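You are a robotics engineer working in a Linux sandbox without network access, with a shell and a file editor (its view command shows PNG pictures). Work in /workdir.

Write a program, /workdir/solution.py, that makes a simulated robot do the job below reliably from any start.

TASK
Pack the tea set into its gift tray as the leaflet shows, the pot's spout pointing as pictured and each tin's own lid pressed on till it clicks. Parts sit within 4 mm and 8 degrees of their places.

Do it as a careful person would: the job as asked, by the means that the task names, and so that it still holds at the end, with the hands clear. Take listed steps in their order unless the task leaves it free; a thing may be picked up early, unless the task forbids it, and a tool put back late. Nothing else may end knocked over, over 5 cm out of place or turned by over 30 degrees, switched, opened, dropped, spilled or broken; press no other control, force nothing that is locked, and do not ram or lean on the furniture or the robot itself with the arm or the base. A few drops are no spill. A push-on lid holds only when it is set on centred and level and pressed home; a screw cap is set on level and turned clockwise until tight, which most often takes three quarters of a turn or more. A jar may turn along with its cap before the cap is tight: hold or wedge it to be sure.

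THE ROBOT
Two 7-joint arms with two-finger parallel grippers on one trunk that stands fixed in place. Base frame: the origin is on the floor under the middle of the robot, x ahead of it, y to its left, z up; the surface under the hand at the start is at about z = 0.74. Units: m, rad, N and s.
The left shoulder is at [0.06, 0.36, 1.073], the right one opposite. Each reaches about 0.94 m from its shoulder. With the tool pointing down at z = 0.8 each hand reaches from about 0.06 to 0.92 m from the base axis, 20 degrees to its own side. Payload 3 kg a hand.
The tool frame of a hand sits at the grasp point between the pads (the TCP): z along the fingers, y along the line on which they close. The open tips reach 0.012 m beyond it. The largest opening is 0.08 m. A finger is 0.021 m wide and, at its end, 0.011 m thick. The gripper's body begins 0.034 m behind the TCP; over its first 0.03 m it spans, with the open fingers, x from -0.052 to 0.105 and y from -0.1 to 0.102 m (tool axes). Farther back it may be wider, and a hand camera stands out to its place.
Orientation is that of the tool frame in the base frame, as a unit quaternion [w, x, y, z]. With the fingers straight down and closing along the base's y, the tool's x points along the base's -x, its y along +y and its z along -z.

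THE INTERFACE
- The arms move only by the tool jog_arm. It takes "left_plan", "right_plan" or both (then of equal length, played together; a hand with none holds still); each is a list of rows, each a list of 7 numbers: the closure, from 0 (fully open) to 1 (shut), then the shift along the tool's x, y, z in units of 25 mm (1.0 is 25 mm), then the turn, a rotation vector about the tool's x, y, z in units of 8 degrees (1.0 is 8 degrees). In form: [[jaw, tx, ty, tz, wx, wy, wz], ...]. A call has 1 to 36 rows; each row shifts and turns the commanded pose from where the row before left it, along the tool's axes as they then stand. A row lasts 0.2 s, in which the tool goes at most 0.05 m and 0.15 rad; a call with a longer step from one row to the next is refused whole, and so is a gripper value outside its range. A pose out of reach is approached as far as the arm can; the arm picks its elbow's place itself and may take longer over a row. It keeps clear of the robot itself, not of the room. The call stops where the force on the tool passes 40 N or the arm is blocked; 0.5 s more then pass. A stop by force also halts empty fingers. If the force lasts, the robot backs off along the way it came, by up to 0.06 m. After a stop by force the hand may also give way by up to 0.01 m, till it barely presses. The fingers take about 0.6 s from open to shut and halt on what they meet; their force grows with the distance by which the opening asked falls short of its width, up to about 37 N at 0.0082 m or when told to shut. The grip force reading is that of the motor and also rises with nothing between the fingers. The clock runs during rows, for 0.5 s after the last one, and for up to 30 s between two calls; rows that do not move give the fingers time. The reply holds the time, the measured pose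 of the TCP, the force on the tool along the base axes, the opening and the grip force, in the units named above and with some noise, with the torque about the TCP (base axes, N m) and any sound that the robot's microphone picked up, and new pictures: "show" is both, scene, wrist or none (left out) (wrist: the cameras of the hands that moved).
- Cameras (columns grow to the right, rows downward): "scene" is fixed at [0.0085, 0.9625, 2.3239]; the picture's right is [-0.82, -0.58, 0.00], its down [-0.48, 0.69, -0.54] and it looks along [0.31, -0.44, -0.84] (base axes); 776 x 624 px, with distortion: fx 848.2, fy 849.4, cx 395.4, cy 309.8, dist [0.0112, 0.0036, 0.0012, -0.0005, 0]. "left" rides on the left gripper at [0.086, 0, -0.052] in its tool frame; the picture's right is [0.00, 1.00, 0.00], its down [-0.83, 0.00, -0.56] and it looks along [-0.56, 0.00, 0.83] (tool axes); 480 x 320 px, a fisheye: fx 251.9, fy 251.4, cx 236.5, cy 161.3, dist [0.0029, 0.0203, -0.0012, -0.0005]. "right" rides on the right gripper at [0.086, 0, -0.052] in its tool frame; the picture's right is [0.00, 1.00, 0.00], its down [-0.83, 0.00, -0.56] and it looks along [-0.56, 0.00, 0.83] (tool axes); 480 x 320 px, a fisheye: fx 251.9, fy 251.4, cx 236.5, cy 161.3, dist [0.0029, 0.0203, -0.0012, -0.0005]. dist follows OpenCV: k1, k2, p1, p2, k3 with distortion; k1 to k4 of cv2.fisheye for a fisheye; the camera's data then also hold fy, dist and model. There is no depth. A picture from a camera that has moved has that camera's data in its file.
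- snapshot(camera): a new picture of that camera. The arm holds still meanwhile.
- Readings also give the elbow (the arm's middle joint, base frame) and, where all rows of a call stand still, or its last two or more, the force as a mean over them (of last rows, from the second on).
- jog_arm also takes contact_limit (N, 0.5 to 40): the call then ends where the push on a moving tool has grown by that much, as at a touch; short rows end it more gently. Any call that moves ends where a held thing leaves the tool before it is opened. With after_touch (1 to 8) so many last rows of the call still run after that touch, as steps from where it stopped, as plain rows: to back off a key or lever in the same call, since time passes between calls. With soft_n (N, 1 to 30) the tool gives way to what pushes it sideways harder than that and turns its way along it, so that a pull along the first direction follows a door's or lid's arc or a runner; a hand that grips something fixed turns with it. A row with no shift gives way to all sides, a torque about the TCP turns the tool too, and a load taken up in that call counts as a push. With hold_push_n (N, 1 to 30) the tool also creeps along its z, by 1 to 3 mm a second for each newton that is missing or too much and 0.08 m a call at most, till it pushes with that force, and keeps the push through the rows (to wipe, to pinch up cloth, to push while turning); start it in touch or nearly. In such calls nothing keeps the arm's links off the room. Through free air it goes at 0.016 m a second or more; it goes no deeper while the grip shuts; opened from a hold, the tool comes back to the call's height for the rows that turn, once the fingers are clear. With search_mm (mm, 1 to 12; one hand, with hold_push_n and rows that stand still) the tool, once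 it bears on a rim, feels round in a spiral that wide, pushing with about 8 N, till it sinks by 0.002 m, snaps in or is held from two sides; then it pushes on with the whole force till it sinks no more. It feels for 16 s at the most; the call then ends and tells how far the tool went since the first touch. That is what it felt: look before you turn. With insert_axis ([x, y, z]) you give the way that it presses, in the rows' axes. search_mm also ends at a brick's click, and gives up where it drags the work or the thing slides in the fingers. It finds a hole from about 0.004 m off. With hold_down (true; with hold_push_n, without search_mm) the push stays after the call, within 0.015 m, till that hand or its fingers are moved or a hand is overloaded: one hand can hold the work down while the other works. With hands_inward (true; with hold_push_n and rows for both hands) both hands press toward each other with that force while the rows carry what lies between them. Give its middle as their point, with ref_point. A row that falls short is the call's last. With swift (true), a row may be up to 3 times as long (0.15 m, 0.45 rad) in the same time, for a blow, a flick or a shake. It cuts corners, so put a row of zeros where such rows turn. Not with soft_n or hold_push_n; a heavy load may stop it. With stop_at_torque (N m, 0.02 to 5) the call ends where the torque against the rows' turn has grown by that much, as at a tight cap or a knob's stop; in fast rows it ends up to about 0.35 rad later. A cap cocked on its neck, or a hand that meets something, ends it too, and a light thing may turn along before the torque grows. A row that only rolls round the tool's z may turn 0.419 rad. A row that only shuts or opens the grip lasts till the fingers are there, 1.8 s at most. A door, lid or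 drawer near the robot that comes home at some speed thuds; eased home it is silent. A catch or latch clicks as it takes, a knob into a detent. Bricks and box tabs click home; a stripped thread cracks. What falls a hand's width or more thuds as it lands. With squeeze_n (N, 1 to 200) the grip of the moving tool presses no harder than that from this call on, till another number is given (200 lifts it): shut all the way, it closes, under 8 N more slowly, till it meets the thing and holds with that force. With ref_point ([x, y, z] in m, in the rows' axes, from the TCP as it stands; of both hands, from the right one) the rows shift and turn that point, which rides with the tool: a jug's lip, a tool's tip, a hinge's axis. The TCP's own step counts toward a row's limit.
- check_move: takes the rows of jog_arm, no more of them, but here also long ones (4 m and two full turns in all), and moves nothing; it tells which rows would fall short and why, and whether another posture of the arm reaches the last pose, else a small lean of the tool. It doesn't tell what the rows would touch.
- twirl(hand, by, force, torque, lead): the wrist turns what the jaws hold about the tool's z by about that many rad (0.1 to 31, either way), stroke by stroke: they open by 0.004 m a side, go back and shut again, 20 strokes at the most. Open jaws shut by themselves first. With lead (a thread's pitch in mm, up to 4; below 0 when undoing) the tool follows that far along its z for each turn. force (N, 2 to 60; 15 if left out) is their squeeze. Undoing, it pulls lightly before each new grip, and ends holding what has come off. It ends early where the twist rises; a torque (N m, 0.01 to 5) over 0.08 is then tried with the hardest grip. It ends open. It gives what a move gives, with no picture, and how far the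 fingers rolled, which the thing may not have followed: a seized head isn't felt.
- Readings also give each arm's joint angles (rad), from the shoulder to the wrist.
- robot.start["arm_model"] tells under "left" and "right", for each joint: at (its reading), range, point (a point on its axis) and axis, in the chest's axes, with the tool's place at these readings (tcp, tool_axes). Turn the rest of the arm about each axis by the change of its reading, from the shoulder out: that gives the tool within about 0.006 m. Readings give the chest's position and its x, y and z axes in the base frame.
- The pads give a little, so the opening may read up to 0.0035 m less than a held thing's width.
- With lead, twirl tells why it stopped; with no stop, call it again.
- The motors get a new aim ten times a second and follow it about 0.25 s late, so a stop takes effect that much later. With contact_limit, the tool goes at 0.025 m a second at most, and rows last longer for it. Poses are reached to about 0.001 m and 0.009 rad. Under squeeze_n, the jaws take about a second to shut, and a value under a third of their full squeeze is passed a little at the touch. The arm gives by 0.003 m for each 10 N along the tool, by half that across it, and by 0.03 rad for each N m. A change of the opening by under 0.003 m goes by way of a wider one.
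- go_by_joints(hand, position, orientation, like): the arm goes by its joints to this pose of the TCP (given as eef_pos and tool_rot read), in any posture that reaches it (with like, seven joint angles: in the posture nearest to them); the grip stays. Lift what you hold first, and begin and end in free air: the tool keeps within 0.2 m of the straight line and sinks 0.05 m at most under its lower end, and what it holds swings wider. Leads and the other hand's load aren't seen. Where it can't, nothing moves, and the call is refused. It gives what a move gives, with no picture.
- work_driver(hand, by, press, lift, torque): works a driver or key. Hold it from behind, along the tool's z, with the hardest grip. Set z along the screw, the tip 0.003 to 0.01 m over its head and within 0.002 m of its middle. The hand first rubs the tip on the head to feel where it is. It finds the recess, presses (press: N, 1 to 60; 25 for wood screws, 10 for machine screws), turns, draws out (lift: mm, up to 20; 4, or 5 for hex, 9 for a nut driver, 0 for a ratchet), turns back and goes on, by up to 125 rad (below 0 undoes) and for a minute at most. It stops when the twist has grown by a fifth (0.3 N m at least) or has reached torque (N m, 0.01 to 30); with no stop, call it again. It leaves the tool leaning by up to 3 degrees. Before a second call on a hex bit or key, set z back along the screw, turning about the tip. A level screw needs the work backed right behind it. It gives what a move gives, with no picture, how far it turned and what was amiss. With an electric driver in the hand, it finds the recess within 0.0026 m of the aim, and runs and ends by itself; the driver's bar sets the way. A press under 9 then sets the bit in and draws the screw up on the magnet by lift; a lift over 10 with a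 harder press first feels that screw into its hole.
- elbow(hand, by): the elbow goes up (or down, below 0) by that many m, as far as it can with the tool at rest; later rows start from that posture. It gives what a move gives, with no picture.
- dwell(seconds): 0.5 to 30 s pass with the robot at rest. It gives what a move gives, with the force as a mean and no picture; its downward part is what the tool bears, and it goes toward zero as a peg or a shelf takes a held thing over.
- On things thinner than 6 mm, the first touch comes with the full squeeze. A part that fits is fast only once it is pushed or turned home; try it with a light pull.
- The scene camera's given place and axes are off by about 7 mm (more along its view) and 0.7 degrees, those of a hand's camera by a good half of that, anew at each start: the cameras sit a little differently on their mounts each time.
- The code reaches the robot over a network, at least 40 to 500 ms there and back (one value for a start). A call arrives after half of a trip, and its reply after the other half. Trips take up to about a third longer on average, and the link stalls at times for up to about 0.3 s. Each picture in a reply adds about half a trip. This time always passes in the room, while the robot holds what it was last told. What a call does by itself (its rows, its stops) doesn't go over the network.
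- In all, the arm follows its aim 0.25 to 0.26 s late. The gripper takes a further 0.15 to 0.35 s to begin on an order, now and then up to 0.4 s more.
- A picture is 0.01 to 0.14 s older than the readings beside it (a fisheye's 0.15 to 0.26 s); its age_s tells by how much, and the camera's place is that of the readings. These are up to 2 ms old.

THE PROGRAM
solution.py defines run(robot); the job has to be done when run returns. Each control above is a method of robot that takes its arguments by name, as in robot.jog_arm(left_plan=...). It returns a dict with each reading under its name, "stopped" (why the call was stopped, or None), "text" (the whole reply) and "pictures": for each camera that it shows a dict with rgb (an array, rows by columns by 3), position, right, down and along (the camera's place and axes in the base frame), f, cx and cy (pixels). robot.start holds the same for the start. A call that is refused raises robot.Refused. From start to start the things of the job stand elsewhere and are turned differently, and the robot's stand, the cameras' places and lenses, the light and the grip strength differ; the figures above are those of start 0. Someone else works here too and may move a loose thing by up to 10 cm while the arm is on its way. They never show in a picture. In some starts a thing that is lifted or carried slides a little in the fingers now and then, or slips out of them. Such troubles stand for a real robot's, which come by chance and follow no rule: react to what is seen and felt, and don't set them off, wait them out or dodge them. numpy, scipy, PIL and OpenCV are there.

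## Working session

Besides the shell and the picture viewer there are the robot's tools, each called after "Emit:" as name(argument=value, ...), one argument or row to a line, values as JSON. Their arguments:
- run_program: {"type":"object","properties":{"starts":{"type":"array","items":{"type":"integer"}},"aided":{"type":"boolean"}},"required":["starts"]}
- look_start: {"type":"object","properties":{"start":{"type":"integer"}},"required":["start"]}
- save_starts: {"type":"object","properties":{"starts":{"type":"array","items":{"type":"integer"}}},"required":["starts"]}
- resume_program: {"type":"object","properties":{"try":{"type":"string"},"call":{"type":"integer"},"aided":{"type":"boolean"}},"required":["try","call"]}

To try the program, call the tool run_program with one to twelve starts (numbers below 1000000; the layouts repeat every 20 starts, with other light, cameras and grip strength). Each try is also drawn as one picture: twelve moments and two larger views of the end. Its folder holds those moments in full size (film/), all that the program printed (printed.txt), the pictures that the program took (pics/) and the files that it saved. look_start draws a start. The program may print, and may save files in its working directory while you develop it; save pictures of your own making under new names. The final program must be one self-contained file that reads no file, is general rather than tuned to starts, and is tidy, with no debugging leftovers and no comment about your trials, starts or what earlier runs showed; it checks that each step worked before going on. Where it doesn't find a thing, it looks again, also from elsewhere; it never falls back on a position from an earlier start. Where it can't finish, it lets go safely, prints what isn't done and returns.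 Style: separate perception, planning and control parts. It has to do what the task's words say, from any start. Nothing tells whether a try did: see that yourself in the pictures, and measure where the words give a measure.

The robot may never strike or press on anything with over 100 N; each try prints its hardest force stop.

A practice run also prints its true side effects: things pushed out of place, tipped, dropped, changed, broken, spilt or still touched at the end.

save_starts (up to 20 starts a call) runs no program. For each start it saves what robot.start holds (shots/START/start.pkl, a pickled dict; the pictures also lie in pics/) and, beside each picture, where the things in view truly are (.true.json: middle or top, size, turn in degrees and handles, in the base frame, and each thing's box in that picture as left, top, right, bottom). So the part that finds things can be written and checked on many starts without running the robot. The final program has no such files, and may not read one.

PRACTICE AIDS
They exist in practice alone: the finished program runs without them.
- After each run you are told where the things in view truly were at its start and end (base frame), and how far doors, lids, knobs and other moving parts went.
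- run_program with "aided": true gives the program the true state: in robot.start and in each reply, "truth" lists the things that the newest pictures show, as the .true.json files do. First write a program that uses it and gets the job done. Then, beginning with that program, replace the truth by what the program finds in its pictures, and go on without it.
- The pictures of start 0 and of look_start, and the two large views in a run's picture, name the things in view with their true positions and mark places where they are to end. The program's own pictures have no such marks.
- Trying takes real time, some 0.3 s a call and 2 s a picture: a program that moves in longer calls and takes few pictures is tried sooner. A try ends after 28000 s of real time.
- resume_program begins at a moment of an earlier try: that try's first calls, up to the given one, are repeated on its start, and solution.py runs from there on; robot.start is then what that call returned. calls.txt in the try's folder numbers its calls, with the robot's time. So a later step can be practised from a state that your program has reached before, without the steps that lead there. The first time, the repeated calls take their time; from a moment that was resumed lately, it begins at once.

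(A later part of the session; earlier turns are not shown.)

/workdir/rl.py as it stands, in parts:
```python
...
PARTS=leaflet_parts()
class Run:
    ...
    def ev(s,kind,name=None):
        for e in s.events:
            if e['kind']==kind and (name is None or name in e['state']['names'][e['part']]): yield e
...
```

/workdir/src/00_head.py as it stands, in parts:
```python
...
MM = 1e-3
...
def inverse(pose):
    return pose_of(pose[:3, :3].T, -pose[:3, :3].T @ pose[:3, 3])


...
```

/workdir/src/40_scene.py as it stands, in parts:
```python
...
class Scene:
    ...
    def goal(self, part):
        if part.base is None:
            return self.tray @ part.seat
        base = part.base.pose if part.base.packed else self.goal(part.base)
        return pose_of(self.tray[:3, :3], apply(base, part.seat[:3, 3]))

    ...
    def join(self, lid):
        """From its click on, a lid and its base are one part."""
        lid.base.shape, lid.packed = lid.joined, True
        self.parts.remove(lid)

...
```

```bash
cd /workdir; cat src/85_job*; cat dev_tail.py; cat rl.py ed.py
```

```text
# ======================================================================================
# Control: the job
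# ======================================================================================

class Packer:
    """Packs the parts one by one, checking each step and starting it afresh where it failed."""

    SQUEEZE, LID_SQUEEZE, LID_PUSHES = 15, 30, (10, 20)  # N
    SEEKING = MM * np.array([(0, 0, 0), (0, 0, 0), (1.2, 0, 0), (-0.6, 1, 0), (-0.6, -1, 0)])
    MOST_TRIES, ROUNDS = 10, 4

    def __init__(self, robot):
        self.rig = Rig(robot)
        self.scout = Scout(self.rig)
        self.scene = self.planner = None
        self.tries = Counter()
        self.carried = None  # the move whose part is in the hand
        self.upset = None  # a place around which things may have been knocked

    def run(self):
        """Packs all that it can, checks the tray, and goes round again for whatever is amiss."""
        self.scene = self.scout.survey()
        self.planner = Planner(self.scene, {hand: arm.body for hand, arm in self.rig.arms.items()})
        for _ in range(self.ROUNDS):
            self.tries.clear()
            while part := self.next_part():
                self.tries[part] += 1
                if not self.attempt(self.advance, part):
                    self.clear_up()
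            if self.attempt(self.scout.check_tray) and all(part.packed for part in self.scene.parts):
                return

    def next_part(self):
        return next((part for part in self.scene.parts if not part.packed and self.tries[part] < self.MOST_TRIES
                     and (part.base is None or part.base.packed)), None)

    def attempt(self, action, *arguments):
        """Runs an action and backs off if it meets with a setback; tells whether it went well."""
        try:
            action(*arguments)
        except Setback as setback:
            print(f"Setback: {setback}")
            self.back_off(setback)
            return False
        return True

    def empty_hand(self):
        for release in (self.set_aside, self.set_aside, self.set_aside, self.lower_and_release):
            if self.carried:
                self.attempt(release)

    def clear_up(self):
        """Empties the hand, and looks at what may have been knocked."""
        self.empty_hand()
        if self.upset is not None:
            place, self.upset = self.upset, None
            self.attempt(self.scout.look_around, place)

    def plan(self, choose, part):
        self.planner.hand, self.planner.carried = self.rig.arm.hand, self.carried
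        return choose(part)

    def advance(self, part):
        """Looks closely at what is to be moved next for the sake of a part, and moves it."""
        if part.pose is None:
            self.tries[part] += 4
            self.scout.search_table()
        if part.pose is None:
            raise Setback(f"the {part.name} is nowhere to be seen")
        move, looked_at = self.plan(self.planner.next_move, part), {}
        while (subject := move.part if move else part) not in looked_at:
            looked_at[subject] = self.scout.inspect(subject, move and move.hand)
            if subject is part and not part.clicks and self.scene.seated(part):
                part.packed = True
                return
            move = self.plan(self.planner.next_move, part)
        if move is None:
            self.tries[part] += 2
            raise Setback(f"no hand can take the {part.name}")
        tools = [pose @ inverse(move.held) for pose in (move.part.pose, move.target)]
        try:
            self.take(move, looked_at[subject])
            self.deliver(move)
        except Setback as setback:
            self.planner.failed[move.hand] += [] if isinstance(setback, Slipped) else tools
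            raise

    def take(self, move, views):
        """Hovers over the part, has a last look at it, goes down round it and grips it."""
        rig, part = self.rig, move.part
        arm, opening = rig.use(move.hand), move.width + 2 * move.gaps[0]
        arm.open_to(opening)
        grasp = part.pose @ inverse(move.held)
        top = part.cloud[:, 2].max() + 0.02 - grasp[2, 3]
        lift = UP * max(top, 0.028, rig.terrain().rise([grasp], opening, margin=6, clearance=6 * MM)[0])
        onward = [grasp, *poses_of(rig.route(move.target @ inverse(move.held), move, start=grasp))]
        rig.approach(shifted(grasp, lift), onward=onward)
        fit = self.scene.refit_at_rest(part, [arm.look(), *views], 5)
        if fit.score < 0.3:
            raise Setback(f"the {part.name} is no longer where it was")
        part.pose = fit.pose
        grasp = part.pose @ inverse(move.held)
        arm.adjust(shifted(grasp, lift), tolerance=1.5 * MM)
        if arm.feel(grasp, arm.SLOW):
            if arm.pose[2, 3] - grasp[2, 3] > 3 * MM:
                raise Bumped(f"the fingers met something on their way down to the {part.name}")
            arm.rise(MM)
        tool = arm.pose
        arm.grip(self.LID_SQUEEZE if part.clicks else self.SQUEEZE)
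        if not 0.7 * move.width - MM < arm.width < move.width + 3 * MM:
            arm.open_to(opening, wait=True)
            raise Bumped(f"the fingers did not close on the {part.name} as they should")
        move.held = shifted(move.held, (inverse(tool) @ grasp)[:3, 3] * (1, 0, 1))
        self.carried, arm.heard = move, ""
        self.scene.unpack(part)

    def hover(self, move, clearance):
        """The tool's pose over the target at which the hand and the part are that far above everything."""
        tool = move.target @ inverse(move.held)
        load = apply(move.held, move.part.shape.cloud[:300])
        return shifted(tool, UP * self.rig.terrain([move.part]).rise([tool], move.width, load, 6, clearance)[0])

    def holding(self):
        return self.rig.arm.width > 0.4 * self.carried.width

    def check_hold(self):
        if not self.holding():
            raise Slipped(f"the {self.carried.part.name} has left the fingers")

    def sight(self, move):
        """Measures, in one picture, how the part sits in the fingers and where its place is."""
        scene, part = self.scene, move.part
        view = self.rig.arm.look()
        self.check_hold()
        part.pose = view.tool @ move.held
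        fit = scene.fit_held(part, view)
        if fit.score > 0.2:
            part.pose, move.held = fit.pose, inverse(view.tool) @ fit.pose
        elif move.final:
            raise Setback(f"the {part.name} cannot be made out in the fingers")
        if move.final:
            spin = inverse(scene.goal(part)) @ move.target
            if not scene.track_tray([view]):
                raise TrayMoved("the tray is not where it was")
            if part.base:
                fit = scene.refit_at_rest(part.base, [view], 2)
                if fit.score > 0.2:
                    part.base.pose = fit.pose
            move.target = scene.goal(part) @ spin

    def line_up(self, move):
        """Brings the part straight over its target, by sight."""
        arm = self.rig.arm
        for _ in range(3):
            self.sight(move)
            hover = self.hover(move, 12 * MM)
            miss = inverse(hover) @ arm.pose
            if np.linalg.norm((hover - arm.pose)[:2, 3]) < 4 * MM and tilt_of(miss) < 5:
                return
            arm.adjust(hover)

    def deliver(self, move):
        """Carries the part to its target, lowers it till it bears there, and lets go."""
        arm = self.rig.arm
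        self.rig.approach(self.hover(move, 12 * MM), move)
        for offset in self.SEEKING:
            self.line_up(move)
            tool = move.target @ inverse(move.held)
            arm.adjust(shifted(self.hover(move, 4 * MM), offset))
            touched = arm.feel(shifted(tool, offset - 8 * MM * UP))
            self.check_hold()
            home = touched and arm.pose[2, 3] - tool[2, 3] < (4 if move.final else 7) * MM
            if home and (not (move.final and move.part.clicks) or self.press_home()):
                return self.let_go(move)
            arm.follow(([self.hover(move, 12 * MM)], arm.CAREFUL))
        raise Setback(f"the {move.part.name} does not go down into its place")

    def press_home(self):
        """Pushes the lid in the hand down onto its tin; tells whether it clicked."""
        arm = self.rig.arm
        for force in self.LID_PUSHES:
            arm.push(force)
            if "snap" in arm.heard or "click" in arm.heard:
                return True
        return False

    def let_go(self, move):
        """Opens the fingers a little, draws them straight up and sees whether the part sits as it should."""
        scene, arm, part = self.scene, self.rig.arm, move.part
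        part.pose = arm.pose @ move.held
        arm.open_to(move.width + 2 * move.gaps[1], wait=True)
        self.carried = None
        if move.final and part.clicks:
            scene.join(part)
            part = part.base
        arm.rise(0.045, arm.GUARDED)
        if move.final:
            view = arm.look()
            scene.track_tray([view])
            fit = scene.refit(part, [view], spread((3, 3, 1), 1, 0.7))
            part.pose = fit.pose
            part.packed = fit.score > 0.3 and scene.seated(part)

    def back_off(self, setback):
        """Takes the hand up from where a step failed, and notes what has to be looked at again."""
        arm = self.rig.arm
        if isinstance(setback, (Slipped, Bumped)):
            self.upset = arm.pose[:3, 3]
        with suppress(Setback):
            if arm.pose[2, 3] < self.scene.board_top + 0.12:
                arm.rise(0.04)
        with suppress(Setback):
            arm.settle(3)
        if self.carried and not self.holding():
            self.carried.part.pose, self.carried, self.upset = None, None, arm.pose[:3, 3]
        if isinstance(setback, TrayMoved):
            with suppress(Setback):
                self.scout.follow_tray()

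    def set_aside(self):
        """Stands the part in the hand on a free spot of the board."""
        part = self.carried.part
        part.pose = self.rig.arm.pose @ self.carried.held
        move = self.plan(self.planner.onto_board, part)
        if move is None:
            return self.lower_and_release()
        self.carried = move
        try:
            self.deliver(move)
        except Setback:
            self.planner.failed[move.hand].append(move.target @ inverse(move.held))
            raise

    def lower_and_release(self):
        """The last resort: sets what the hand holds down right under it."""
        arm, move = self.rig.arm, self.carried
        arm.feel(shifted(arm.pose, UP * (self.scene.table_top - arm.pose[2, 3])), arm.SLOW)
        move.final, self.upset = False, arm.pose[:3, 3]
        self.let_go(move)

    def finish(self):
        """Empties the hands, takes them away and prints what is not done."""
        self.empty_hand()
        for hand in list(self.rig.out):
            with suppress(Setback):
                self.rig.park(hand)
        undone = [part.name for part in (self.scene.parts if self.scene else leaflet_parts()) if not part.packed]
        print("Not packed: " + ", ".join(undone) if undone else "The tea set is packed.")


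def run(robot):
    packer = Packer(robot)
    try:
        packer.run()
    except Setback as setback:
        print(f"Stopping: {setback}")
    finally:
        packer.finish()


# ---- development logging (not part of the final program)
import pickle, time, traceback
LOG=dict(views=[],events=[],text=[]); SHEET=[]; T0=time.time(); DEV={}
TN={'pot':'small clay pot','lid of the pot':'small clay pot lid','jug':'cream sharing jug','scoop':'bamboo leaf scoop','tortoise':'clay tortoise',**{f'{c} tin':f'small {c} tin' for c in('red','green','black')},**{f'lid of the {c} tin':f'{c} tin lid' for c in('red','green','black')}}
def tname(p): return TN.get(p.name) or p.name.split('(')[1][:-1]+' tasting cup'
def short(p): return p.name.replace('lid of the ','L-').replace(' tin','T').replace(' ','')[:8]
def say(*a): LOG['text'].append('%4.0f '%(time.time()-T0)+' '.join(map(str,a)))
def mm(v): return '('+','.join('%.1f'%x for x in np.ravel(v)/MM)+')'
def vs_truth(p,pose,view):
    tt=[t for t in (getattr(view,'truth',None) or []) if t['name']==tname(p)]
    if not tt or pose is None: return ''
    m=apply(pose,p.shape.centre); t=min(tt,key=lambda t:np.linalg.norm(m-t['centre']))
    return 'err%s tilt %.0f/%.0f'%(mm(m-t['centre']),tilt_of(pose),t.get('tilt',0))+(' yaw %.0f'%wrapped(heading_of(pose[:3,0])-t['yaw'],p.shape.period) if p.shape.period else '')
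def crop(v,solids,point,label,half=.05,size=200):
    c=v.project(point); r=half*v.focal[0]/np.linalg.norm(v.eye-point); k=size/2/r
    M=np.array([[k,0,size/2-k*c[0]],[0,k,size/2-k*c[1]]])
    im=np.clip(cv2.warpAffine(v.balanced*130,M,(size,size),flags=cv2.INTER_CUBIC),0,255).astype(np.uint8)
    for s in solids:
        if s.pose is None: continue
        p=s.shape.outline(apply(inverse(s.pose),v.eye))[0]
        for a in (v.project(apply(s.pose,p))@M[:,:2].T+M[:,2])[::2]: cv2.circle(im,tuple(int(round(x)) for x in a),0,(0,255,255),-1)
    cv2.putText(im,label,(2,12),0,.42,(255,255,0),1); SHEET.append(im)
def state(sc): return dict(tray=sc.tray,names=[p.name for p in sc.parts],poses=[p.pose for p in sc.parts],packed=[p.packed for p in sc.parts])
def wrap(cls,name):
    def deco(f):
        old=getattr(cls,name); setattr(cls,name,lambda self,*a,**k:f(old,self,*a,**k))
    return deco
@wrap(Arm,'look')
def _(old,self):
    r=self._call(self.robot.snapshot,camera=self.hand); pic=r['pictures'][self.hand]; v=View(pic,self.camera,self.width); v.truth=r.get('truth'); v.id=len(LOG['views']); DEV['view']=v
    LOG['views'].append(dict(pic={**pic,'rgb':cv2.imencode('.png',np.asarray(pic['rgb']))[1]},hand=self.hand,width=self.width,truth=v.truth,pose=self.pose)); return v
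@wrap(Arm,'_call')
def _(old,self,control,**o):
    try: r=old(self,control,**o)
    except Setback as e: say('   REFUSED',e); raise
    o={k:v for k,v in o.items() if 'plan' not in k}
    if r.get('heard') or 'hold_push_n' in o or (r.get('stopped') and 'as much as' not in r['stopped']): say('   reply',o,r.get('stopped'),'heard',r.get('heard'),'F',self.reading('force'),'at',mm(self.pose[:3,3]),'w %.1f'%(self.width/MM))
    if r.get('truth'):
        for t in r['truth']:
            if 'cup' not in t['name']:
                c=DEV.setdefault('seen',{}).get(t['name']); DEV['seen'][t['name']]=np.array(t['centre']); m=DEV['packer'].carried or DEV.get('last'); DEV['last']=m
                if c is not None and np.linalg.norm(c-t['centre'])>.005 and not (m and tname(m.part)==t['name']): say('   TRUTH moved',t['name'],c,t['centre'])
    LOG.setdefault('joints',[]).append((time.time()-T0,r.get('clock'),self.hand,self.pose,self.reading('joint angles'),self.reading('elbow'),self.width))
    return r
@wrap(Arm,'raise_elbow')
def _(old,self):
    a,j=self.elbow_sway(),self.reading('joint angles'); old(self); say('   elbow',self.hand,'%.2f>%.2f'%(a,self.elbow_sway()),np.round(j,1),np.round(self.reading('joint angles'),1))
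@wrap(Arm,'can_follow')
def _(old,self,path):
    ok=old(self,path)
    if not ok:
        try: t=self.robot.check_move(**{f"{self.hand}_plan": self._rows(path,stride=1.0,swivel=1.0)+self._still(1)})['text']
        except Exception as e: t=repr(e)
        say('   CANNOT',self.hand,np.round(self.reading('joint angles'),1),'to',path[-1][:3,3].round(2),'roll %.0f'%self.body.roll(path[-1]),t.replace('\n',' ')[:330])
    return ok
@wrap(Arm,'feel')
def _(old,self,goal,*a,**k):
    t=old(self,goal,*a,**k)
    if t or a[:1]!=(self.GUARDED,): say('   feel touched',t,'miss',mm((self.pose-goal)[:3,3]),'F',self.reading('force'))
    return t
@wrap(Arm,'grip')
def _(old,self,f):
    old(self,f); say('   grip w %.1f f %.1f'%(self.width/MM,self.reading('grasp_force')))
def fitlog(kind):
    def f(old,self,part,views,*a,**k):
        vs=views if isinstance(views,list) else [views]; before=part.pose; st=state(self); r=old(self,part,views,*a,**k); res=part if r is None else r
        LOG['events'].append(dict(kind=kind,part=self.parts.index(part),views=[v.id for v in vs],state=st,pose=res.pose,score=res.score,args=a,kw=k))
        if kind=='review' and not k.get('thorough') and res.pose is not None and not st['packed'][self.parts.index(part)]: return r
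        if kind=='refit' and DEV.get('inreview'): return r
        d=mm(apply(res.pose,part.shape.centre)-apply(before,part.shape.centre)) if res.pose is not None else 'GONE'
        say('  ',kind,short(part),'v%d %.2f moved'%(vs[0].id,res.score),d,'tilt %.0f'%tilt_of(res.pose) if res.pose is not None else '',vs_truth(part,res.pose,vs[0]))
        if len(SHEET)<200: crop(vs[0],[res],apply(before,part.shape.centre),'%s %s %.2f v%d'%(kind[:4],short(part),res.score,vs[0].id))
        return r
    return f
wrap(Scene,'refit')(fitlog('refit')); wrap(Scene,'fit_held')(fitlog('held'))
@wrap(Scene,'review')
def _(old,self,*a,**k):
    DEV['inreview']=1
    try: return old(self,*a,**k)
    finally: DEV['inreview']=0
wrap(Scene,'review')(fitlog('review'))
@wrap(Scene,'examine')
def _(old,self,shape,place,views,but=()):
    st=state(self); r=old(self,shape,place,views,but); p=next(p for p in self.parts if p.shape is shape)
    LOG['events'].append(dict(kind='examine',part=self.parts.index(p),views=[v.id for v in views],state=st,place=place,but=[self.parts.index(b) for b in but],pose=r.pose,score=r.score))
    if not DEV.get('inreview'): say('   examine',short(p),'v%d'%views[0].id,np.round(place[:2],2),'%.2f'%r.score,'' if r.pose is None else 'tilt %.0f'%tilt_of(r.pose),vs_truth(p,r.pose,views[0]))
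    return r
@wrap(Scene,'track_tray')
def _(old,self,views):
    t=self.tray; st=state(self); ok=old(self,views); LOG['events'].append(dict(kind='track',views=[v.id for v in views],state=st,tray=self.tray,ok=ok))
    say('   track v%d'%views[0].id,ok,mm((self.tray-t)[:3,3]),'yaw %.1f'%heading_of(self.tray[:3,0])); return ok
@wrap(Scene,'seated')
def _(old,self,part):
    ok=old(self,part); m=inverse(self.goal(part))@part.pose
    if np.linalg.norm(m[:3,3])<.03: say('   seated',short(part),ok,mm(m[:3,3]),'tilt %.1f yaw %.1f'%(tilt_of(m),wrapped(heading_of(m[:3,0]),part.shape.period or 1)))
    return ok
@wrap(Scout,'survey')
def _(old,self):
    sc=old(self); say('survey',sc.tray[:3,3].round(4),len(LOG['views']),'views;',' '.join('%s %.2f%s'%(short(p),p.score,'' if p.pose is not None and tilt_of(p.pose)<3 else '!' if p.pose is None else ' t%.0f'%tilt_of(p.pose)) for p in sc.parts))
    LOG['survey']=dict(state(sc),board=sc.board,board_half=sc.board_half,colourful=sc.colourful,leaflet=sc.leaflet); return sc
@wrap(Packer,'attempt')
def _(old,self,f,*a):
    say('==',f.__name__ if f.__name__!='<lambda>' else 'check' if not a else '',*[short(p) if isinstance(p,Part) else np.round(p,2) for p in a]); return old(self,f,*a)
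@wrap(Packer,'back_off')
def _(old,self,e):
    say('   SETBACK',type(e).__name__,e); return old(self,e)
@wrap(Arm,'untwist')
def _(old,self):
    j=self.reading('joint angles'); old(self); say('   untwist',self.hand,np.round(j,1),np.round(self.reading('joint angles'),1))
@wrap(Packer,'take')
def _(old,self,m,views):
    a,b=m.part.pose@inverse(m.held),m.target@inverse(m.held)
    say('   move',short(m.part),m.hand,'final' if m.final else 'SPOT '+str(m.target[:2,3].round(2)),'from',m.part.middle[:2].round(2),'pitch %.0f>%.0f head %.0f>%.0f w %.1f gaps'%(*[np.sign(x[2,0])*(180-tilt_of(x)) for x in(a,b)],*[heading_of(-x[:3,0]) for x in(a,b)],m.width/MM),mm(m.gaps))
    return old(self,m,views)
@wrap(Scout,'check_tray')
def _(old,self):
    old(self); say('  ',' '.join('%s %.2f%s'%(short(p),p.score,'' if p.packed else '!') for p in self.scene.parts))
@wrap(Packer,'run')
def _(old,self):
    DEV['packer']=self; return old(self)
_run=run
def run(robot):
    try: _run(robot)
    except BaseException: print(traceback.format_exc()[-900:]); say(traceback.format_exc())
    p=DEV['packer']; LOG['cameras']={h:(a.camera.mount,a.camera.error,a.camera.grey) for h,a in p.rig.arms.items()}; LOG['start']={k:v for k,v in robot.start.items() if k!='pictures'}
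    if p.scene: LOG['end']=state(p.scene)
    DEV['fin']=time.time(); say('end: cpu %.0f s, %d views'%(time.process_time(),len(LOG['views']))); print(LOG['text'][-1])
    open('dev.txt','w').write('\n'.join(LOG['text'])+'\n'); pickle.dump(LOG,open('log.pkl','wb'))
    for k in range(0,len(SHEET),48):
        S=SHEET[k:k+48]; S+=[S[0]*0]*(-len(S)%8); cv2.imwrite('sheet%d.png'%(k//48),np.vstack([np.hstack(S[i:i+8]) for i in range(0,len(S),8)])[...,::-1])
"""run-log helpers"""
import os; os.environ['OMP_NUM_THREADS']='1'; os.environ['OPENBLAS_NUM_THREADS']='1'
import glob,pickle
exec(''.join(open(f).read() for f in sorted(glob.glob('/workdir/src/*.py'))))
np.set_printoptions(precision=2,suppress=True,linewidth=160)
TN={'pot':'small clay pot','lid of the pot':'small clay pot lid','jug':'cream sharing jug','scoop':'bamboo leaf scoop','tortoise':'clay tortoise',**{f'{c} tin':f'small {c} tin' for c in('red','green','black')},**{f'lid of the {c} tin':f'{c} tin lid' for c in('red','green','black')}}
def tname(p): return TN.get(p.name) or p.name.split('(')[1][:-1]+' tasting cup'
def short(p): return p.name.replace('lid of the ','L-').replace(' tin','T').replace(' ','')[:8]
def mm(v): return '('+','.join('%.1f'%x for x in np.ravel(v)/MM)+')'
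PARTS=leaflet_parts()
class Run:
    def __init__(s,name):
        s.name=name; s.L=L=pickle.load(open(f'/workdir/runs/{name}/log.pkl','rb')); s.cams={h:Camera(*c) for h,c in L['cameras'].items()}; s.events=L['events']; s._v={}
    def view(s,i):
        if i not in s._v:
            if len(s._v)>25: s._v.clear()
            d=s.L['views'][i]; pic={**d['pic'],'rgb':cv2.imdecode(d['pic']['rgb'],1)}; v=View(pic,s.cams[d['hand']],d['width']); v.truth=d['truth']; v.id=i; v.hand=d['hand']; s._v[i]=v
        return s._v[i]
    def scene(s,st):
        sc=Scene(np.array(s.L['survey']['tray'])); sv=s.L['survey']; sc.board,sc.board_half,sc.colourful,sc.leaflet=sv['board'],sv['board_half'],sv['colourful'],sv['leaflet']; sc.tray=st['tray']
        import copy
        ps={p.name:copy.copy(p) for p in PARTS}
        for p in ps.values():
            if p.base: p.base=ps[p.base.name]
        sc.parts=list(ps.values())
        for p in list(sc.parts):
            if p.name not in st['names']: sc.join(p)
        for n,pose,k in zip(st['names'],st['poses'],st['packed']): ps[n].pose,ps[n].packed=pose,k
        return sc
    def ev(s,kind,name=None):
        for e in s.events:
            if e['kind']==kind and (name is None or name in e['state']['names'][e['part']]): yield e
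def truth(v,p,near=None):
    tt=[t for t in (v.truth or []) if t['name']==tname(p)]
    if not tt: return None
    near=p.middle if near is None else near
    return min(tt,key=lambda t:np.linalg.norm(near-t['centre']))
def crop(v,solids,point,label='',half=.05,size=300,dots=True):
    c=v.project(point); r=half*v.focal[0]/np.linalg.norm(v.eye-point); k=size/2/r
    M=np.array([[k,0,size/2-k*c[0]],[0,k,size/2-k*c[1]]])
    im=np.clip(cv2.warpAffine(v.rgb/v.camera.grey*130,M,(size,size),flags=cv2.INTER_CUBIC),0,255).astype(np.uint8)
    for s in solids:
        if s.pose is None or not dots: continue
        p=s.shape.outline(apply(inverse(s.pose),v.eye))[0]
        for a in (v.project(apply(s.pose,p))@M[:,:2].T+M[:,2])[::2]: cv2.circle(im,tuple(int(round(x)) for x in a),0,(0,255,255),-1)
    cv2.putText(im,label,(2,12),0,.42,(255,255,0),1); return im
def sheet(ims,name,n=4):
    ims=list(ims)+[ims[0]*0]*(-len(ims)%n); cv2.imwrite('/workdir/v/'+name,np.vstack([np.hstack(ims[i:i+n]) for i in range(0,len(ims),n)])[...,::-1])
def sub(path, old, new, count=1):
    path=path if path.startswith('/') else '/workdir/'+path
    s=open(path).read()
    assert old in s, (path, old)
    open(path,'w').write(s.replace(old,new,count))
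def between(path, a, b, new):
    path=path if path.startswith('/') else '/workdir/'+path
    s=open(path).read(); i=s.index(a); j=s.index(b,i) if b else len(s)
    open(path,'w').write(s[:i]+new+s[j:])
```

```bash
cd /workdir; cat a20.py; echo ------; cat a21.py; echo ------; cat a22.py; echo -----; cat a24.py; echo ----; cat a27.py; ls runs | tail -20
```

```text
from rl import *
import sys
def events(name,runs='012_*'):
    out=[]
    for d in sorted(glob.glob('runs/'+runs)):
        r=Run(d[5:]); n={}
        for e in r.events:
            if e['kind'] not in('held','refit') or e['state']['names'][e['part']]!=name: continue
            sc=r.scene(e['state']); p=sc.parts[e['part']]
            key=(e['kind'],len(e['views']),sc.on_tray(p)); n[key]=n.get(key,0)+1
            if n[key]>1: continue
            vs=[r.view(i) for i in e['views']]; t=truth(vs[0],p)
            if not t or t.get('tilt',0)>4: continue
            others=sc.around(p.middle,[p]) if e['kind']=='held' else sc.hiders(p.middle,[p])
            true=placed(p.shape,turn('z',t['yaw']),np.array(t['centre']))
            out.append(dict(key=key,views=vs,others=others,pose=e['pose'],t=t,true=true,run=d[-3:],shape=p.shape))
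    return out
def yawerr(pose,D): return wrapped(heading_of(pose[:3,0])-D['t']['yaw'],360)
if __name__=='__main__':
  for name in sys.argv[1:]:
    data=events(name); res={}
    for D in data:
        sh=D['shape']; row=[]
        for off in(-10,0,10):
            pose=spun(D['true'],off)
            pose=fit_shape(sh,pose,D['views'],(2,1.5),spread((2,2,.5),.1,.7),D['others'])
            pose=fit_shape(sh,pose,D['views'],(3,3,2,2,1.5,1.5),spread((2,2,.5),.1,15),D['others']); row.append(yawerr(pose,D))
        res.setdefault(D['key'],[]).append(row)
    for k,v in res.items(): print(name,k,' '.join('%.0f/%.0f/%.0f'%tuple(x) for x in v))
------
from rl import *
import sys, multiprocessing as mp
def carries(r):
    last=None; held0=None
    for k,e in enumerate(r.events):
        name=e['state']['names'][e['part']] if 'part' in e else None
        if e['kind'] in('review',) : last=None
        if e['kind']=='held':
            tool=r.L['views'][e['views'][0]]['pose']
            first=name!=last
            if first: held0=inverse(tool)@e['state']['poses'][e['part']]; n=0
            n+=1; last=name
            if n<=2: yield e,held0,n
def tight(p,pose,v,o,swell,sh=(1.2,.5,.7),tilt=(.5,1)):
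    return fit_shape(p.shape,pose,[v],(3,2,1.5,1.5),spread(sh,tilt,5 if p.shape.period==360 else .7,v.tool[:3,:3]),o,swell*MM)
def slid(p,pose,v,o,swell,side=1.0):
    y=v.tool[:3,1]; z=unit(-UP+y*y[2]); axes=np.c_[np.cross(y,z),y,z]
    return fit_shape(p.shape,pose,[v],(8,6,4,3,2,1.5),spread((side,.5,6),(2,15),5 if p.shape.period==360 else .7,axes),o,swell*MM)
VAR={'t.05':lambda *a:tight(*a,.05),'t.3':lambda *a:tight(*a,.3),'t1':lambda *a:tight(*a,1),'t1s':lambda *a:tight(*a,1,(.5,.5,.3)),'t1z':lambda *a:tight(*a,1,(.4,.5,.4)),'t1k':lambda *a:tight(*a,1,(.25,.3,.15),(.3,.5)),'s1':lambda *a:slid(*a,1),'s1k':lambda *a:slid(*a,1,.3),'s.3k':lambda *a:slid(*a,.3,.3)}
def work(d):
    r=Run(d[5:]); out=[]
    for e,held0,n in carries(r):
        sc=r.scene(e['state']); p=sc.parts[e['part']]; v=r.view(e['views'][0]); p.pose=v.tool@held0; t=truth(v,p)
        if not t or abs(t.get('tilt',0)-tilt_of(p.pose))>25: continue
        o=sc.around(p.middle,[p]); poses={'none':p.pose,'old':e['pose'],**{k:f(p,p.pose,v,o) for k,f in VAR.items()}}
        base=np.zeros(3)
        if p.base and p.base.packed and np.linalg.norm(p.base.middle-p.middle)<.08:
            tb=truth(v,p.base)
            if tb: base=(sc.refit_at_rest(p.base,[v],2).middle-tb['centre'])*(1,1,0)
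        out.append(dict(run=d[-3:],v=v.id,name=p.name,n=n,R=v.tool[:3,:3],base=base,ttilt=t.get('tilt',0),res={k:(apply(q,p.shape.centre)-t['centre'],agreement(p.shape,q,[v],o),tilt_of(q),wrapped(heading_of(q[:3,0])-t['yaw'],p.shape.period or 1)) for k,q in poses.items()}))
    return out
if __name__=='__main__':
    with mp.Pool(2) as P: out=sum(P.map(work,sorted(glob.glob('runs/012_*')),1),[])
    pickle.dump(out,open('cache/held.pkl','wb'))
------
import pickle,numpy as np
np.set_printoptions(precision=2,suppress=True,linewidth=160)
out=pickle.load(open('cache/held.pkl','rb'))
groups={'tinlid':lambda n:n.startswith('lid') and 'tin' in n,'potlid':lambda n:n=='lid of the pot','tin':lambda n:n.endswith('tin') and not n.startswith('lid'),'cup':lambda n:'cup' in n,'rest':lambda n:n in('pot','jug','tortoise','scoop')}
for g,f in groups.items():
    D=[d for d in out if f(d['name'])]; print(g,len(D))
    for k in D[0]['res']:
        E=np.array([(d['res'][k][0]-d['base'])*1000 for d in D]); h=np.hypot(E[:,0],E[:,1]); T=np.array([e@d['R'] for e,d in zip(E,D)])
        print('  %5s xy med %.2f p90 %.2f max %.1f | z p90 %.1f max %.1f | tool mean'%(k,np.median(h),np.percentile(h,90),h.max(),np.percentile(abs(E[:,2]),90),abs(E[:,2]).max()),np.median(T,0),'score %.2f'%np.mean([d['res'][k][1] for d in D]),'tilterr p90 %.1f'%np.percentile([abs(d['res'][k][2]-d['ttilt']) for d in D],90))
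print()
for g,f in groups.items():
    D=[d for d in out if f(d['name']) and d['n']==1]
    for k in ('none','old','t.05','t.3'):
        T=np.array([d['res'][k][0]*1000@d['R'] for d in D]); print(g,k,1.48*np.median(abs(T-np.median(T,0)),0),end=' | ')
    print()
for run in sorted({d['run'] for d in out}):
    D=[d for d in out if d['run']==run and d['n']==1]
    print(run,' '.join('%.1f'%(d['res']['none'][0]*1000@d['R'])[0] for d in D)); print('   ',' '.join('%.1f'%(d['res']['t.3'][0]*1000@d['R'])[0] for d in D))
-----
from rl import *
r=Run('012_start117')
e=[e for e in r.ev('held') if e['views'][0]==96][0]
sc=r.scene(e['state']); p=sc.parts[e['part']]; tool=r.L['views'][96]['pose']; held=inverse(tool)@e['pose']
print(held.round(4)); 
bodies={h:Kinematics(r.L['start'],h) for h in HANDS}
pl=Planner(sc,bodies); pl.hand='left'; pl.carried=Move(p,'left',held,.0372,(0,0),None,True)
p.pose=shifted(tool,.045*UP)@held
print([(s.round(2),round(c,1)) for s,c in pl.free_spots(p,())])
print(pl.onto_board(p))
print(reach_costs(bodies['left'],shifted(tool,.045*UP)[None]),bodies['left'].solve(shifted(tool,.045*UP)[None]),bodies['left'].solve(shifted(tool,.105*UP)[None]))
----
from rl import *
import re,collections
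P=collections.defaultdict(list)
for d in sorted(glob.glob('runs/012_*')):
    r=Run(d[5:]); J=r.L['joints']; ev=r.events
    for k,e in enumerate(ev):
        if e['kind']!='held': continue
        name=e['state']['names'][e['part']]; p=next(p for p in PARTS if p.name==name)
        if p.base or k+1>=len(ev) or ev[k+1]['kind']!='track': continue
        V=r.L['views'][e['views'][0]]; tray=ev[k+1]['tray']; goal=tray@p.seat
        tt=[t for t in V['truth'] or [] if t['name']==tname(p)]
        if not tt: continue
        m=apply(e['pose'],p.shape.centre); t=min(tt,key=lambda t:np.linalg.norm(m-t['centre']))
        i=max(i for i,j in enumerate(J) if j[2]==V['hand'] and np.allclose(j[3],V['pose'],atol=1e-6))
        # lowest pose in next few calls
        nx=J[i+1:i+7]; low=None
        for a,b in zip(nx,nx[1:]):
            if b[3][2,3]>a[3][2,3]+.003 or b[6]>a[6]+.002: low=a[3]; break
        if low is None: continue
        est=low@inverse(V['pose'])@e['pose']; dz=(est[2,3]-goal[2,3])/MM
        if dz>14: continue
        foot=(est[:3,3]-goal[:3,3])@tray[:3,:3]/MM; err=(np.array(t['centre'])-m)@tray[:3,:3]/MM
        P[name if 'cup' not in name else 'cup'].append((d[-3:],dz<4,foot[:2],err[:2],V['hand'][0]))
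for n,v in P.items():
    ok=np.array([x[2] for x in v if x[1]]); print(n,'ok',len(ok),'est',ok.mean(0),ok.std(0),'true',np.mean([x[2]+x[3] for x in v if x[1]],0),np.std([x[2]+x[3] for x in v if x[1]],0))
    print('   fails:',' '.join('%s%s(%.1f,%.1f|%.1f,%.1f)'%(x[0],x[4],*x[2],*(x[2]+x[3])) for x in v if not x[1]))
008_start20
008_start21
009_start5
010_start5
011_start0
011_start3
011_start5
011_start8
012_start101
012_start102
012_start109
012_start110
012_start112
012_start113
012_start114
012_start115
012_start116
012_start117
012_start118
012_start119
```

```bash
cd /workdir; python a27.py; tail -qn1 runs/012_*/dev.txt
```

```text
pot ok 12 est [0.01 0.37] [1.19 0.82] true [-0.26  0.29] [1.41 0.86]
   fails: 
jug ok 14 est [-0.16  0.14] [0.81 0.66] true [-0.08  0.07] [0.93 1.  ]
   fails: 
red tin ok 12 est [ 0.15 -0.01] [0.55 0.82] true [0.01 0.2 ] [0.5  0.52]
   fails: 101r(0.1,0.6|-1.3,2.0) 102l(-0.3,0.1|-0.2,1.3) 102l(-0.3,-0.0|-0.2,0.9) 102l(0.2,0.8|-0.4,1.6) 110r(2.2,-0.4|1.9,-0.4) 110r(1.1,1.0|0.6,0.6) 110r(1.6,0.4|1.3,-1.0) 110r(0.3,0.2|0.2,-0.7) 110r(1.8,-0.9|1.9,-2.3) 110l(0.2,0.4|-0.2,0.2) 112l(-0.1,0.5|0.8,1.4) 113l(0.9,-1.0|1.3,-0.4) 113l(1.8,-0.6|2.0,-0.5) 113l(0.8,1.6|1.1,2.0) 113l(-0.4,-1.8|0.1,-1.5) 113l(1.2,-0.9|1.9,-0.9) 114r(-0.9,1.0|-1.7,1.1) 114r(-0.2,-0.2|-0.5,0.4) 114r(-0.8,2.1|-0.8,3.1) 114r(-1.7,-0.1|-2.0,0.9) 116r(-1.1,-0.4|-0.9,-1.3) 116r(-1.2,-0.5|-1.4,-0.9) 116r(-1.4,1.6|-1.9,1.4) 116r(-2.7,-0.3|-3.2,-0.8) 117l(0.4,0.9|0.1,1.0) 117l(0.7,1.2|1.0,1.1) 117l(1.3,2.1|0.7,2.3) 118l(-0.2,1.0|0.3,0.4) 118l(-0.2,0.3|0.2,0.1) 118l(-0.1,2.7|0.3,2.4)
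green tin ok 13 est [0.07 0.15] [0.7  0.97] true [0.02 0.21] [0.65 1.04]
   fails: 113r(-0.3,1.4|0.3,2.0) 113r(-0.5,0.6|0.0,0.8) 113r(-0.3,2.1|-0.0,2.8) 113r(-1.6,-0.5|-1.1,-0.0) 113r(1.2,0.2|1.2,1.1) 116l(0.6,1.0|0.0,1.0) 116l(0.7,0.7|0.1,0.2) 116l(1.3,0.3|0.6,0.6) 116l(0.9,1.3|0.4,1.4)
black tin ok 13 est [0.46 0.22] [0.68 0.74] true [0.34 0.28] [1.04 0.66]
   fails: 112r(2.2,-0.0|1.8,0.8) 112r(2.3,0.0|1.8,0.5) 114r(-0.9,0.7|0.4,0.8) 114r(-1.2,0.2|-1.1,0.6) 114r(-1.1,2.4|-0.3,2.8) 114r(-1.0,-0.6|-0.4,-0.8) 117l(-0.1,1.1|-0.7,0.6) 117l(0.4,0.1|-0.0,0.1) 117l(0.7,2.7|0.4,2.3) 117l(-0.8,0.6|-0.8,0.8) 117l(0.9,1.0|0.9,1.5) 117l(1.4,0.5|0.5,0.1) 117l(0.9,1.3|0.2,0.9) 117l(1.9,2.0|1.4,2.2) 118l(0.4,1.2|0.9,-0.1)
scoop ok 16 est [0.12 0.02] [1.14 0.83] true [-0.24  0.1 ] [0.81 0.73]
   fails: 109l(1.0,0.6|0.8,1.3) 109l(1.7,0.6|1.3,1.5) 109l(0.9,1.1|0.9,0.8) 116l(1.1,0.9|0.5,1.2) 116l(0.4,0.9|0.2,0.8) 116l(0.9,1.3|1.2,1.3) 119l(0.3,-0.2|1.0,0.0) 119l(0.2,-0.3|0.8,-0.0) 119l(0.0,1.1|1.3,0.9)
tortoise ok 16 est [0.14 0.49] [0.92 0.69] true [-0.86 -1.75] [2.46 6.71]
   fails: 110l(-1.1,1.0|-0.2,0.0) 113l(0.9,0.9|1.4,0.3) 116r(-0.7,-1.3|-0.0,-2.9) 116r(-1.1,-0.4|-1.4,-2.1) 116r(-1.3,0.8|-1.9,-0.5) 116r(-1.8,-1.3|-1.8,-2.3) 116r(0.0,-0.3|0.7,-0.7)
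cup ok 74 est [ 0.35 -0.05] [0.8  0.82] true [ 0.51 -0.33] [1.47 0.89]
   fails: 
3345 end: cpu 323 s, 236 views
2522 end: cpu 212 s, 160 views
5261 end: cpu 495 s, 560 views
2671 end: cpu 222 s, 177 views
2881 end: cpu 258 s, 198 views
3014 end: cpu 239 s, 206 views
2903 end: cpu 246 s, 177 views
3007 end: cpu 223 s, 171 views
3153 end: cpu 273 s, 201 views
6113 end: cpu 584 s, 550 views
2774 end: cpu 264 s, 190 views
2703 end: cpu 223 s, 164 views
```

```bash
cd /workdir; cat > a28.py <<'E'
from rl import *
rows=[]
for d in sorted(glob.glob('runs/012_*')):
    r=Run(d[5:]); J=r.L['joints']; ev=r.events; prev=None; n=0
    for k,e in enumerate(ev):
        if e['kind']=='review': prev=None
        if e['kind']!='held': continue
        name=e['state']['names'][e['part']]; p=next(p for p in PARTS if p.name==name)
        if p.base or k+1>=len(ev) or ev[k+1]['kind']!='track': continue
        V=r.L['views'][e['views'][0]]; tray=ev[k+1]['tray']; goal=tray@p.seat
        i=max(i for i,j in enumerate(J) if j[2]==V['hand'] and np.allclose(j[3],V['pose'],atol=1e-6))
        nx=J[i:i+7]; seq=[]
        for a,b in zip(nx,nx[1:]):
            seq.append(a[3])
            if b[3][2,3]>a[3][2,3]+.003 or b[6]>a[6]+.002: break
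        else: continue
        held=inverse(V['pose'])@e['pose']
        S=np.array([((s@held)[:3,3]-goal[:3,3])/MM for s in seq])
        if S[-1,2]>14: continue
        n=n+1 if prev==name else 0; prev=name
        if n<2: rows.append((d[-3:]+V['hand'][0],name,n,S))
for run,name,n,S in rows:
    if 'tin' in name and run[:3] in('110','112','116','117','113'): print(run,name,n,' '.join('(%.1f,%.1f,%.0f)'%tuple(s) for s in S))
for lab,f in (('cups',lambda x:'cup' in x[1]),('tinfail',lambda x:'tin' in x[1] and x[3][-1,2]>5),('tinok',lambda x:'tin' in x[1] and x[3][-1,2]<5),('potjug',lambda x:x[1] in('pot','jug'))):
    R=[x[3] for x in rows if f(x)]; A=np.array([s[-2,:2] for s in R]); B=np.array([s[-1,:2] for s in R]); P=np.array([s[-2,:2]-s[-3,:2] for s in R if len(s)>2])
    print(lab,len(R),'before',A.mean(0),A.std(0),'after',B.mean(0),B.std(0),'diff',(B-A).mean(0),(B-A).std(0),'corr',[np.polyfit(A[:,i],B[:,i],1)[0].round(2) for i in(0,1)],'ncalls',np.bincount([len(s) for s in R]))
E
python a28.py
```

```text
110r red tin 0 (-0.4,-1.5,22) (-0.3,-1.2,14) (0.2,-0.9,15) (-0.4,-2.4,15) (-0.4,-2.2,13)
110r red tin 1 (-0.3,-2.3,22) (-1.0,-0.8,15) (-0.1,-2.4,14) (-0.6,-1.9,16) (1.0,-1.1,13)
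110l red tin 0 (-0.3,-2.0,24) (-0.3,-0.3,15) (0.4,-0.2,11)
110l red tin 1 (1.1,-0.4,24) (-0.2,-0.8,16) (-0.7,0.4,0)
110l green tin 0 (4.5,-3.3,23) (0.5,1.1,23) (0.5,1.1,23) (1.4,0.9,15) (1.8,0.7,0)
110l green tin 1 (0.2,1.3,23) (1.1,1.1,15) (1.4,0.9,0)
110r black tin 0 (0.4,0.0,22) (-1.3,-0.2,15) (-1.7,0.4,-0)
112l red tin 0 (0.9,1.7,21) (-0.8,0.0,15) (0.5,0.1,11)
112l red tin 1 (-1.2,0.8,22) (-1.3,0.7,15) (-1.2,-0.3,-0)
112l green tin 0 (1.3,-0.9,22) (-0.8,1.0,16) (-0.3,0.1,14) (-1.0,0.1,16) (-0.1,0.9,-0)
112r black tin 0 (1.7,4.7,22) (-0.1,-1.8,23) (-0.1,-1.8,23) (0.3,-2.1,14) (0.5,-1.9,15) (0.0,-2.2,11)
112r black tin 1 (-0.0,-1.9,23) (0.4,-2.2,14) (0.6,-2.0,15) (0.1,-2.3,11)
113l red tin 0 (0.4,1.6,23) (-1.4,-0.4,14) (-1.0,-0.9,11)
113l red tin 1 (-1.3,1.1,23) (-1.1,-0.3,15) (-0.6,-1.8,11)
113l red tin 0 (-1.3,-0.8,22) (0.2,-0.7,15) (0.4,-0.2,0)
113r green tin 0 (-0.1,-0.6,21) (1.0,0.2,16) (1.4,0.3,13)
113r green tin 1 (0.5,0.9,24) (0.6,0.2,14) (0.6,0.5,11)
113r green tin 0 (-0.2,2.1,22) (-0.1,-1.5,14) (-0.4,-0.4,-1)
113r black tin 0 (2.0,-0.6,23) (0.9,-0.9,15) (1.1,-0.0,-0)
116r red tin 0 (1.4,0.3,23) (-0.3,1.6,15) (-0.4,1.1,11)
116r red tin 1 (0.1,1.7,23) (-0.4,1.3,15) (-0.5,1.2,12)
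116l green tin 0 (0.2,3.8,23) (0.9,-0.4,23) (0.9,-0.4,23) (-0.4,-0.5,16) (1.0,-0.5,15) (1.0,-0.6,11)
116l green tin 1 (0.6,-0.5,22) (-0.6,-0.6,16) (0.7,-0.6,15) (0.7,-0.7,11)
116l black tin 0 (1.4,-0.5,23) (0.2,-0.6,15) (0.2,-0.6,-0)
117l red tin 0 (0.3,2.1,24) (0.3,-1.0,15) (1.1,-0.3,14) (0.9,-0.4,11)
117l red tin 1 (-0.3,0.4,23) (1.2,-0.8,15) (1.2,-0.7,12)
117l green tin 0 (0.1,0.1,23) (0.4,-0.4,15) (0.7,-0.7,-0)
117l black tin 0 (0.1,0.9,22) (0.8,0.0,15) (1.1,0.1,11)
117l black tin 1 (0.7,-1.2,22) (-0.1,0.1,16) (1.1,-1.1,14) (0.3,-0.3,15) (0.1,-0.4,12)
117l black tin 0 (2.0,0.2,23) (-0.3,-1.3,15) (0.5,-1.4,11)
117l black tin 1 (-0.2,-0.4,23) (0.7,-0.8,15) (1.3,-0.9,11)
cups 74 before [ 0.01 -0.11] [0.72 0.64] after [-0.05 -0.35] [0.82 0.8 ] diff [-0.06 -0.23] [0.63 0.66] corr [np.float64(0.75), np.float64(0.76)] ncalls [ 0  0  0 35 21 18]
tinfail 30 before [ 0.17 -0.2 ] [0.71 0.99] after [ 0.43 -0.29] [0.62 0.98] diff [ 0.26 -0.09] [0.55 0.44] corr [np.float64(0.58), np.float64(0.89)] ncalls [ 0  0  0 17  6  5  2]
tinok 29 before [ 0.06 -0.32] [0.8  0.63] after [ 0.13 -0.29] [0.95 0.6 ] diff [0.07 0.03] [0.61 0.58] corr [np.float64(0.92), np.float64(0.54)] ncalls [ 0  0  0 21  3  5]
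potjug 26 before [ 0.24 -0.02] [0.63 0.71] after [0.24 0.08] [0.74 1.01] diff [0.  0.1] [0.76 0.83] corr [np.float64(0.47), np.float64(0.83)] ncalls [ 0  0  0 15  3  7  1]
```

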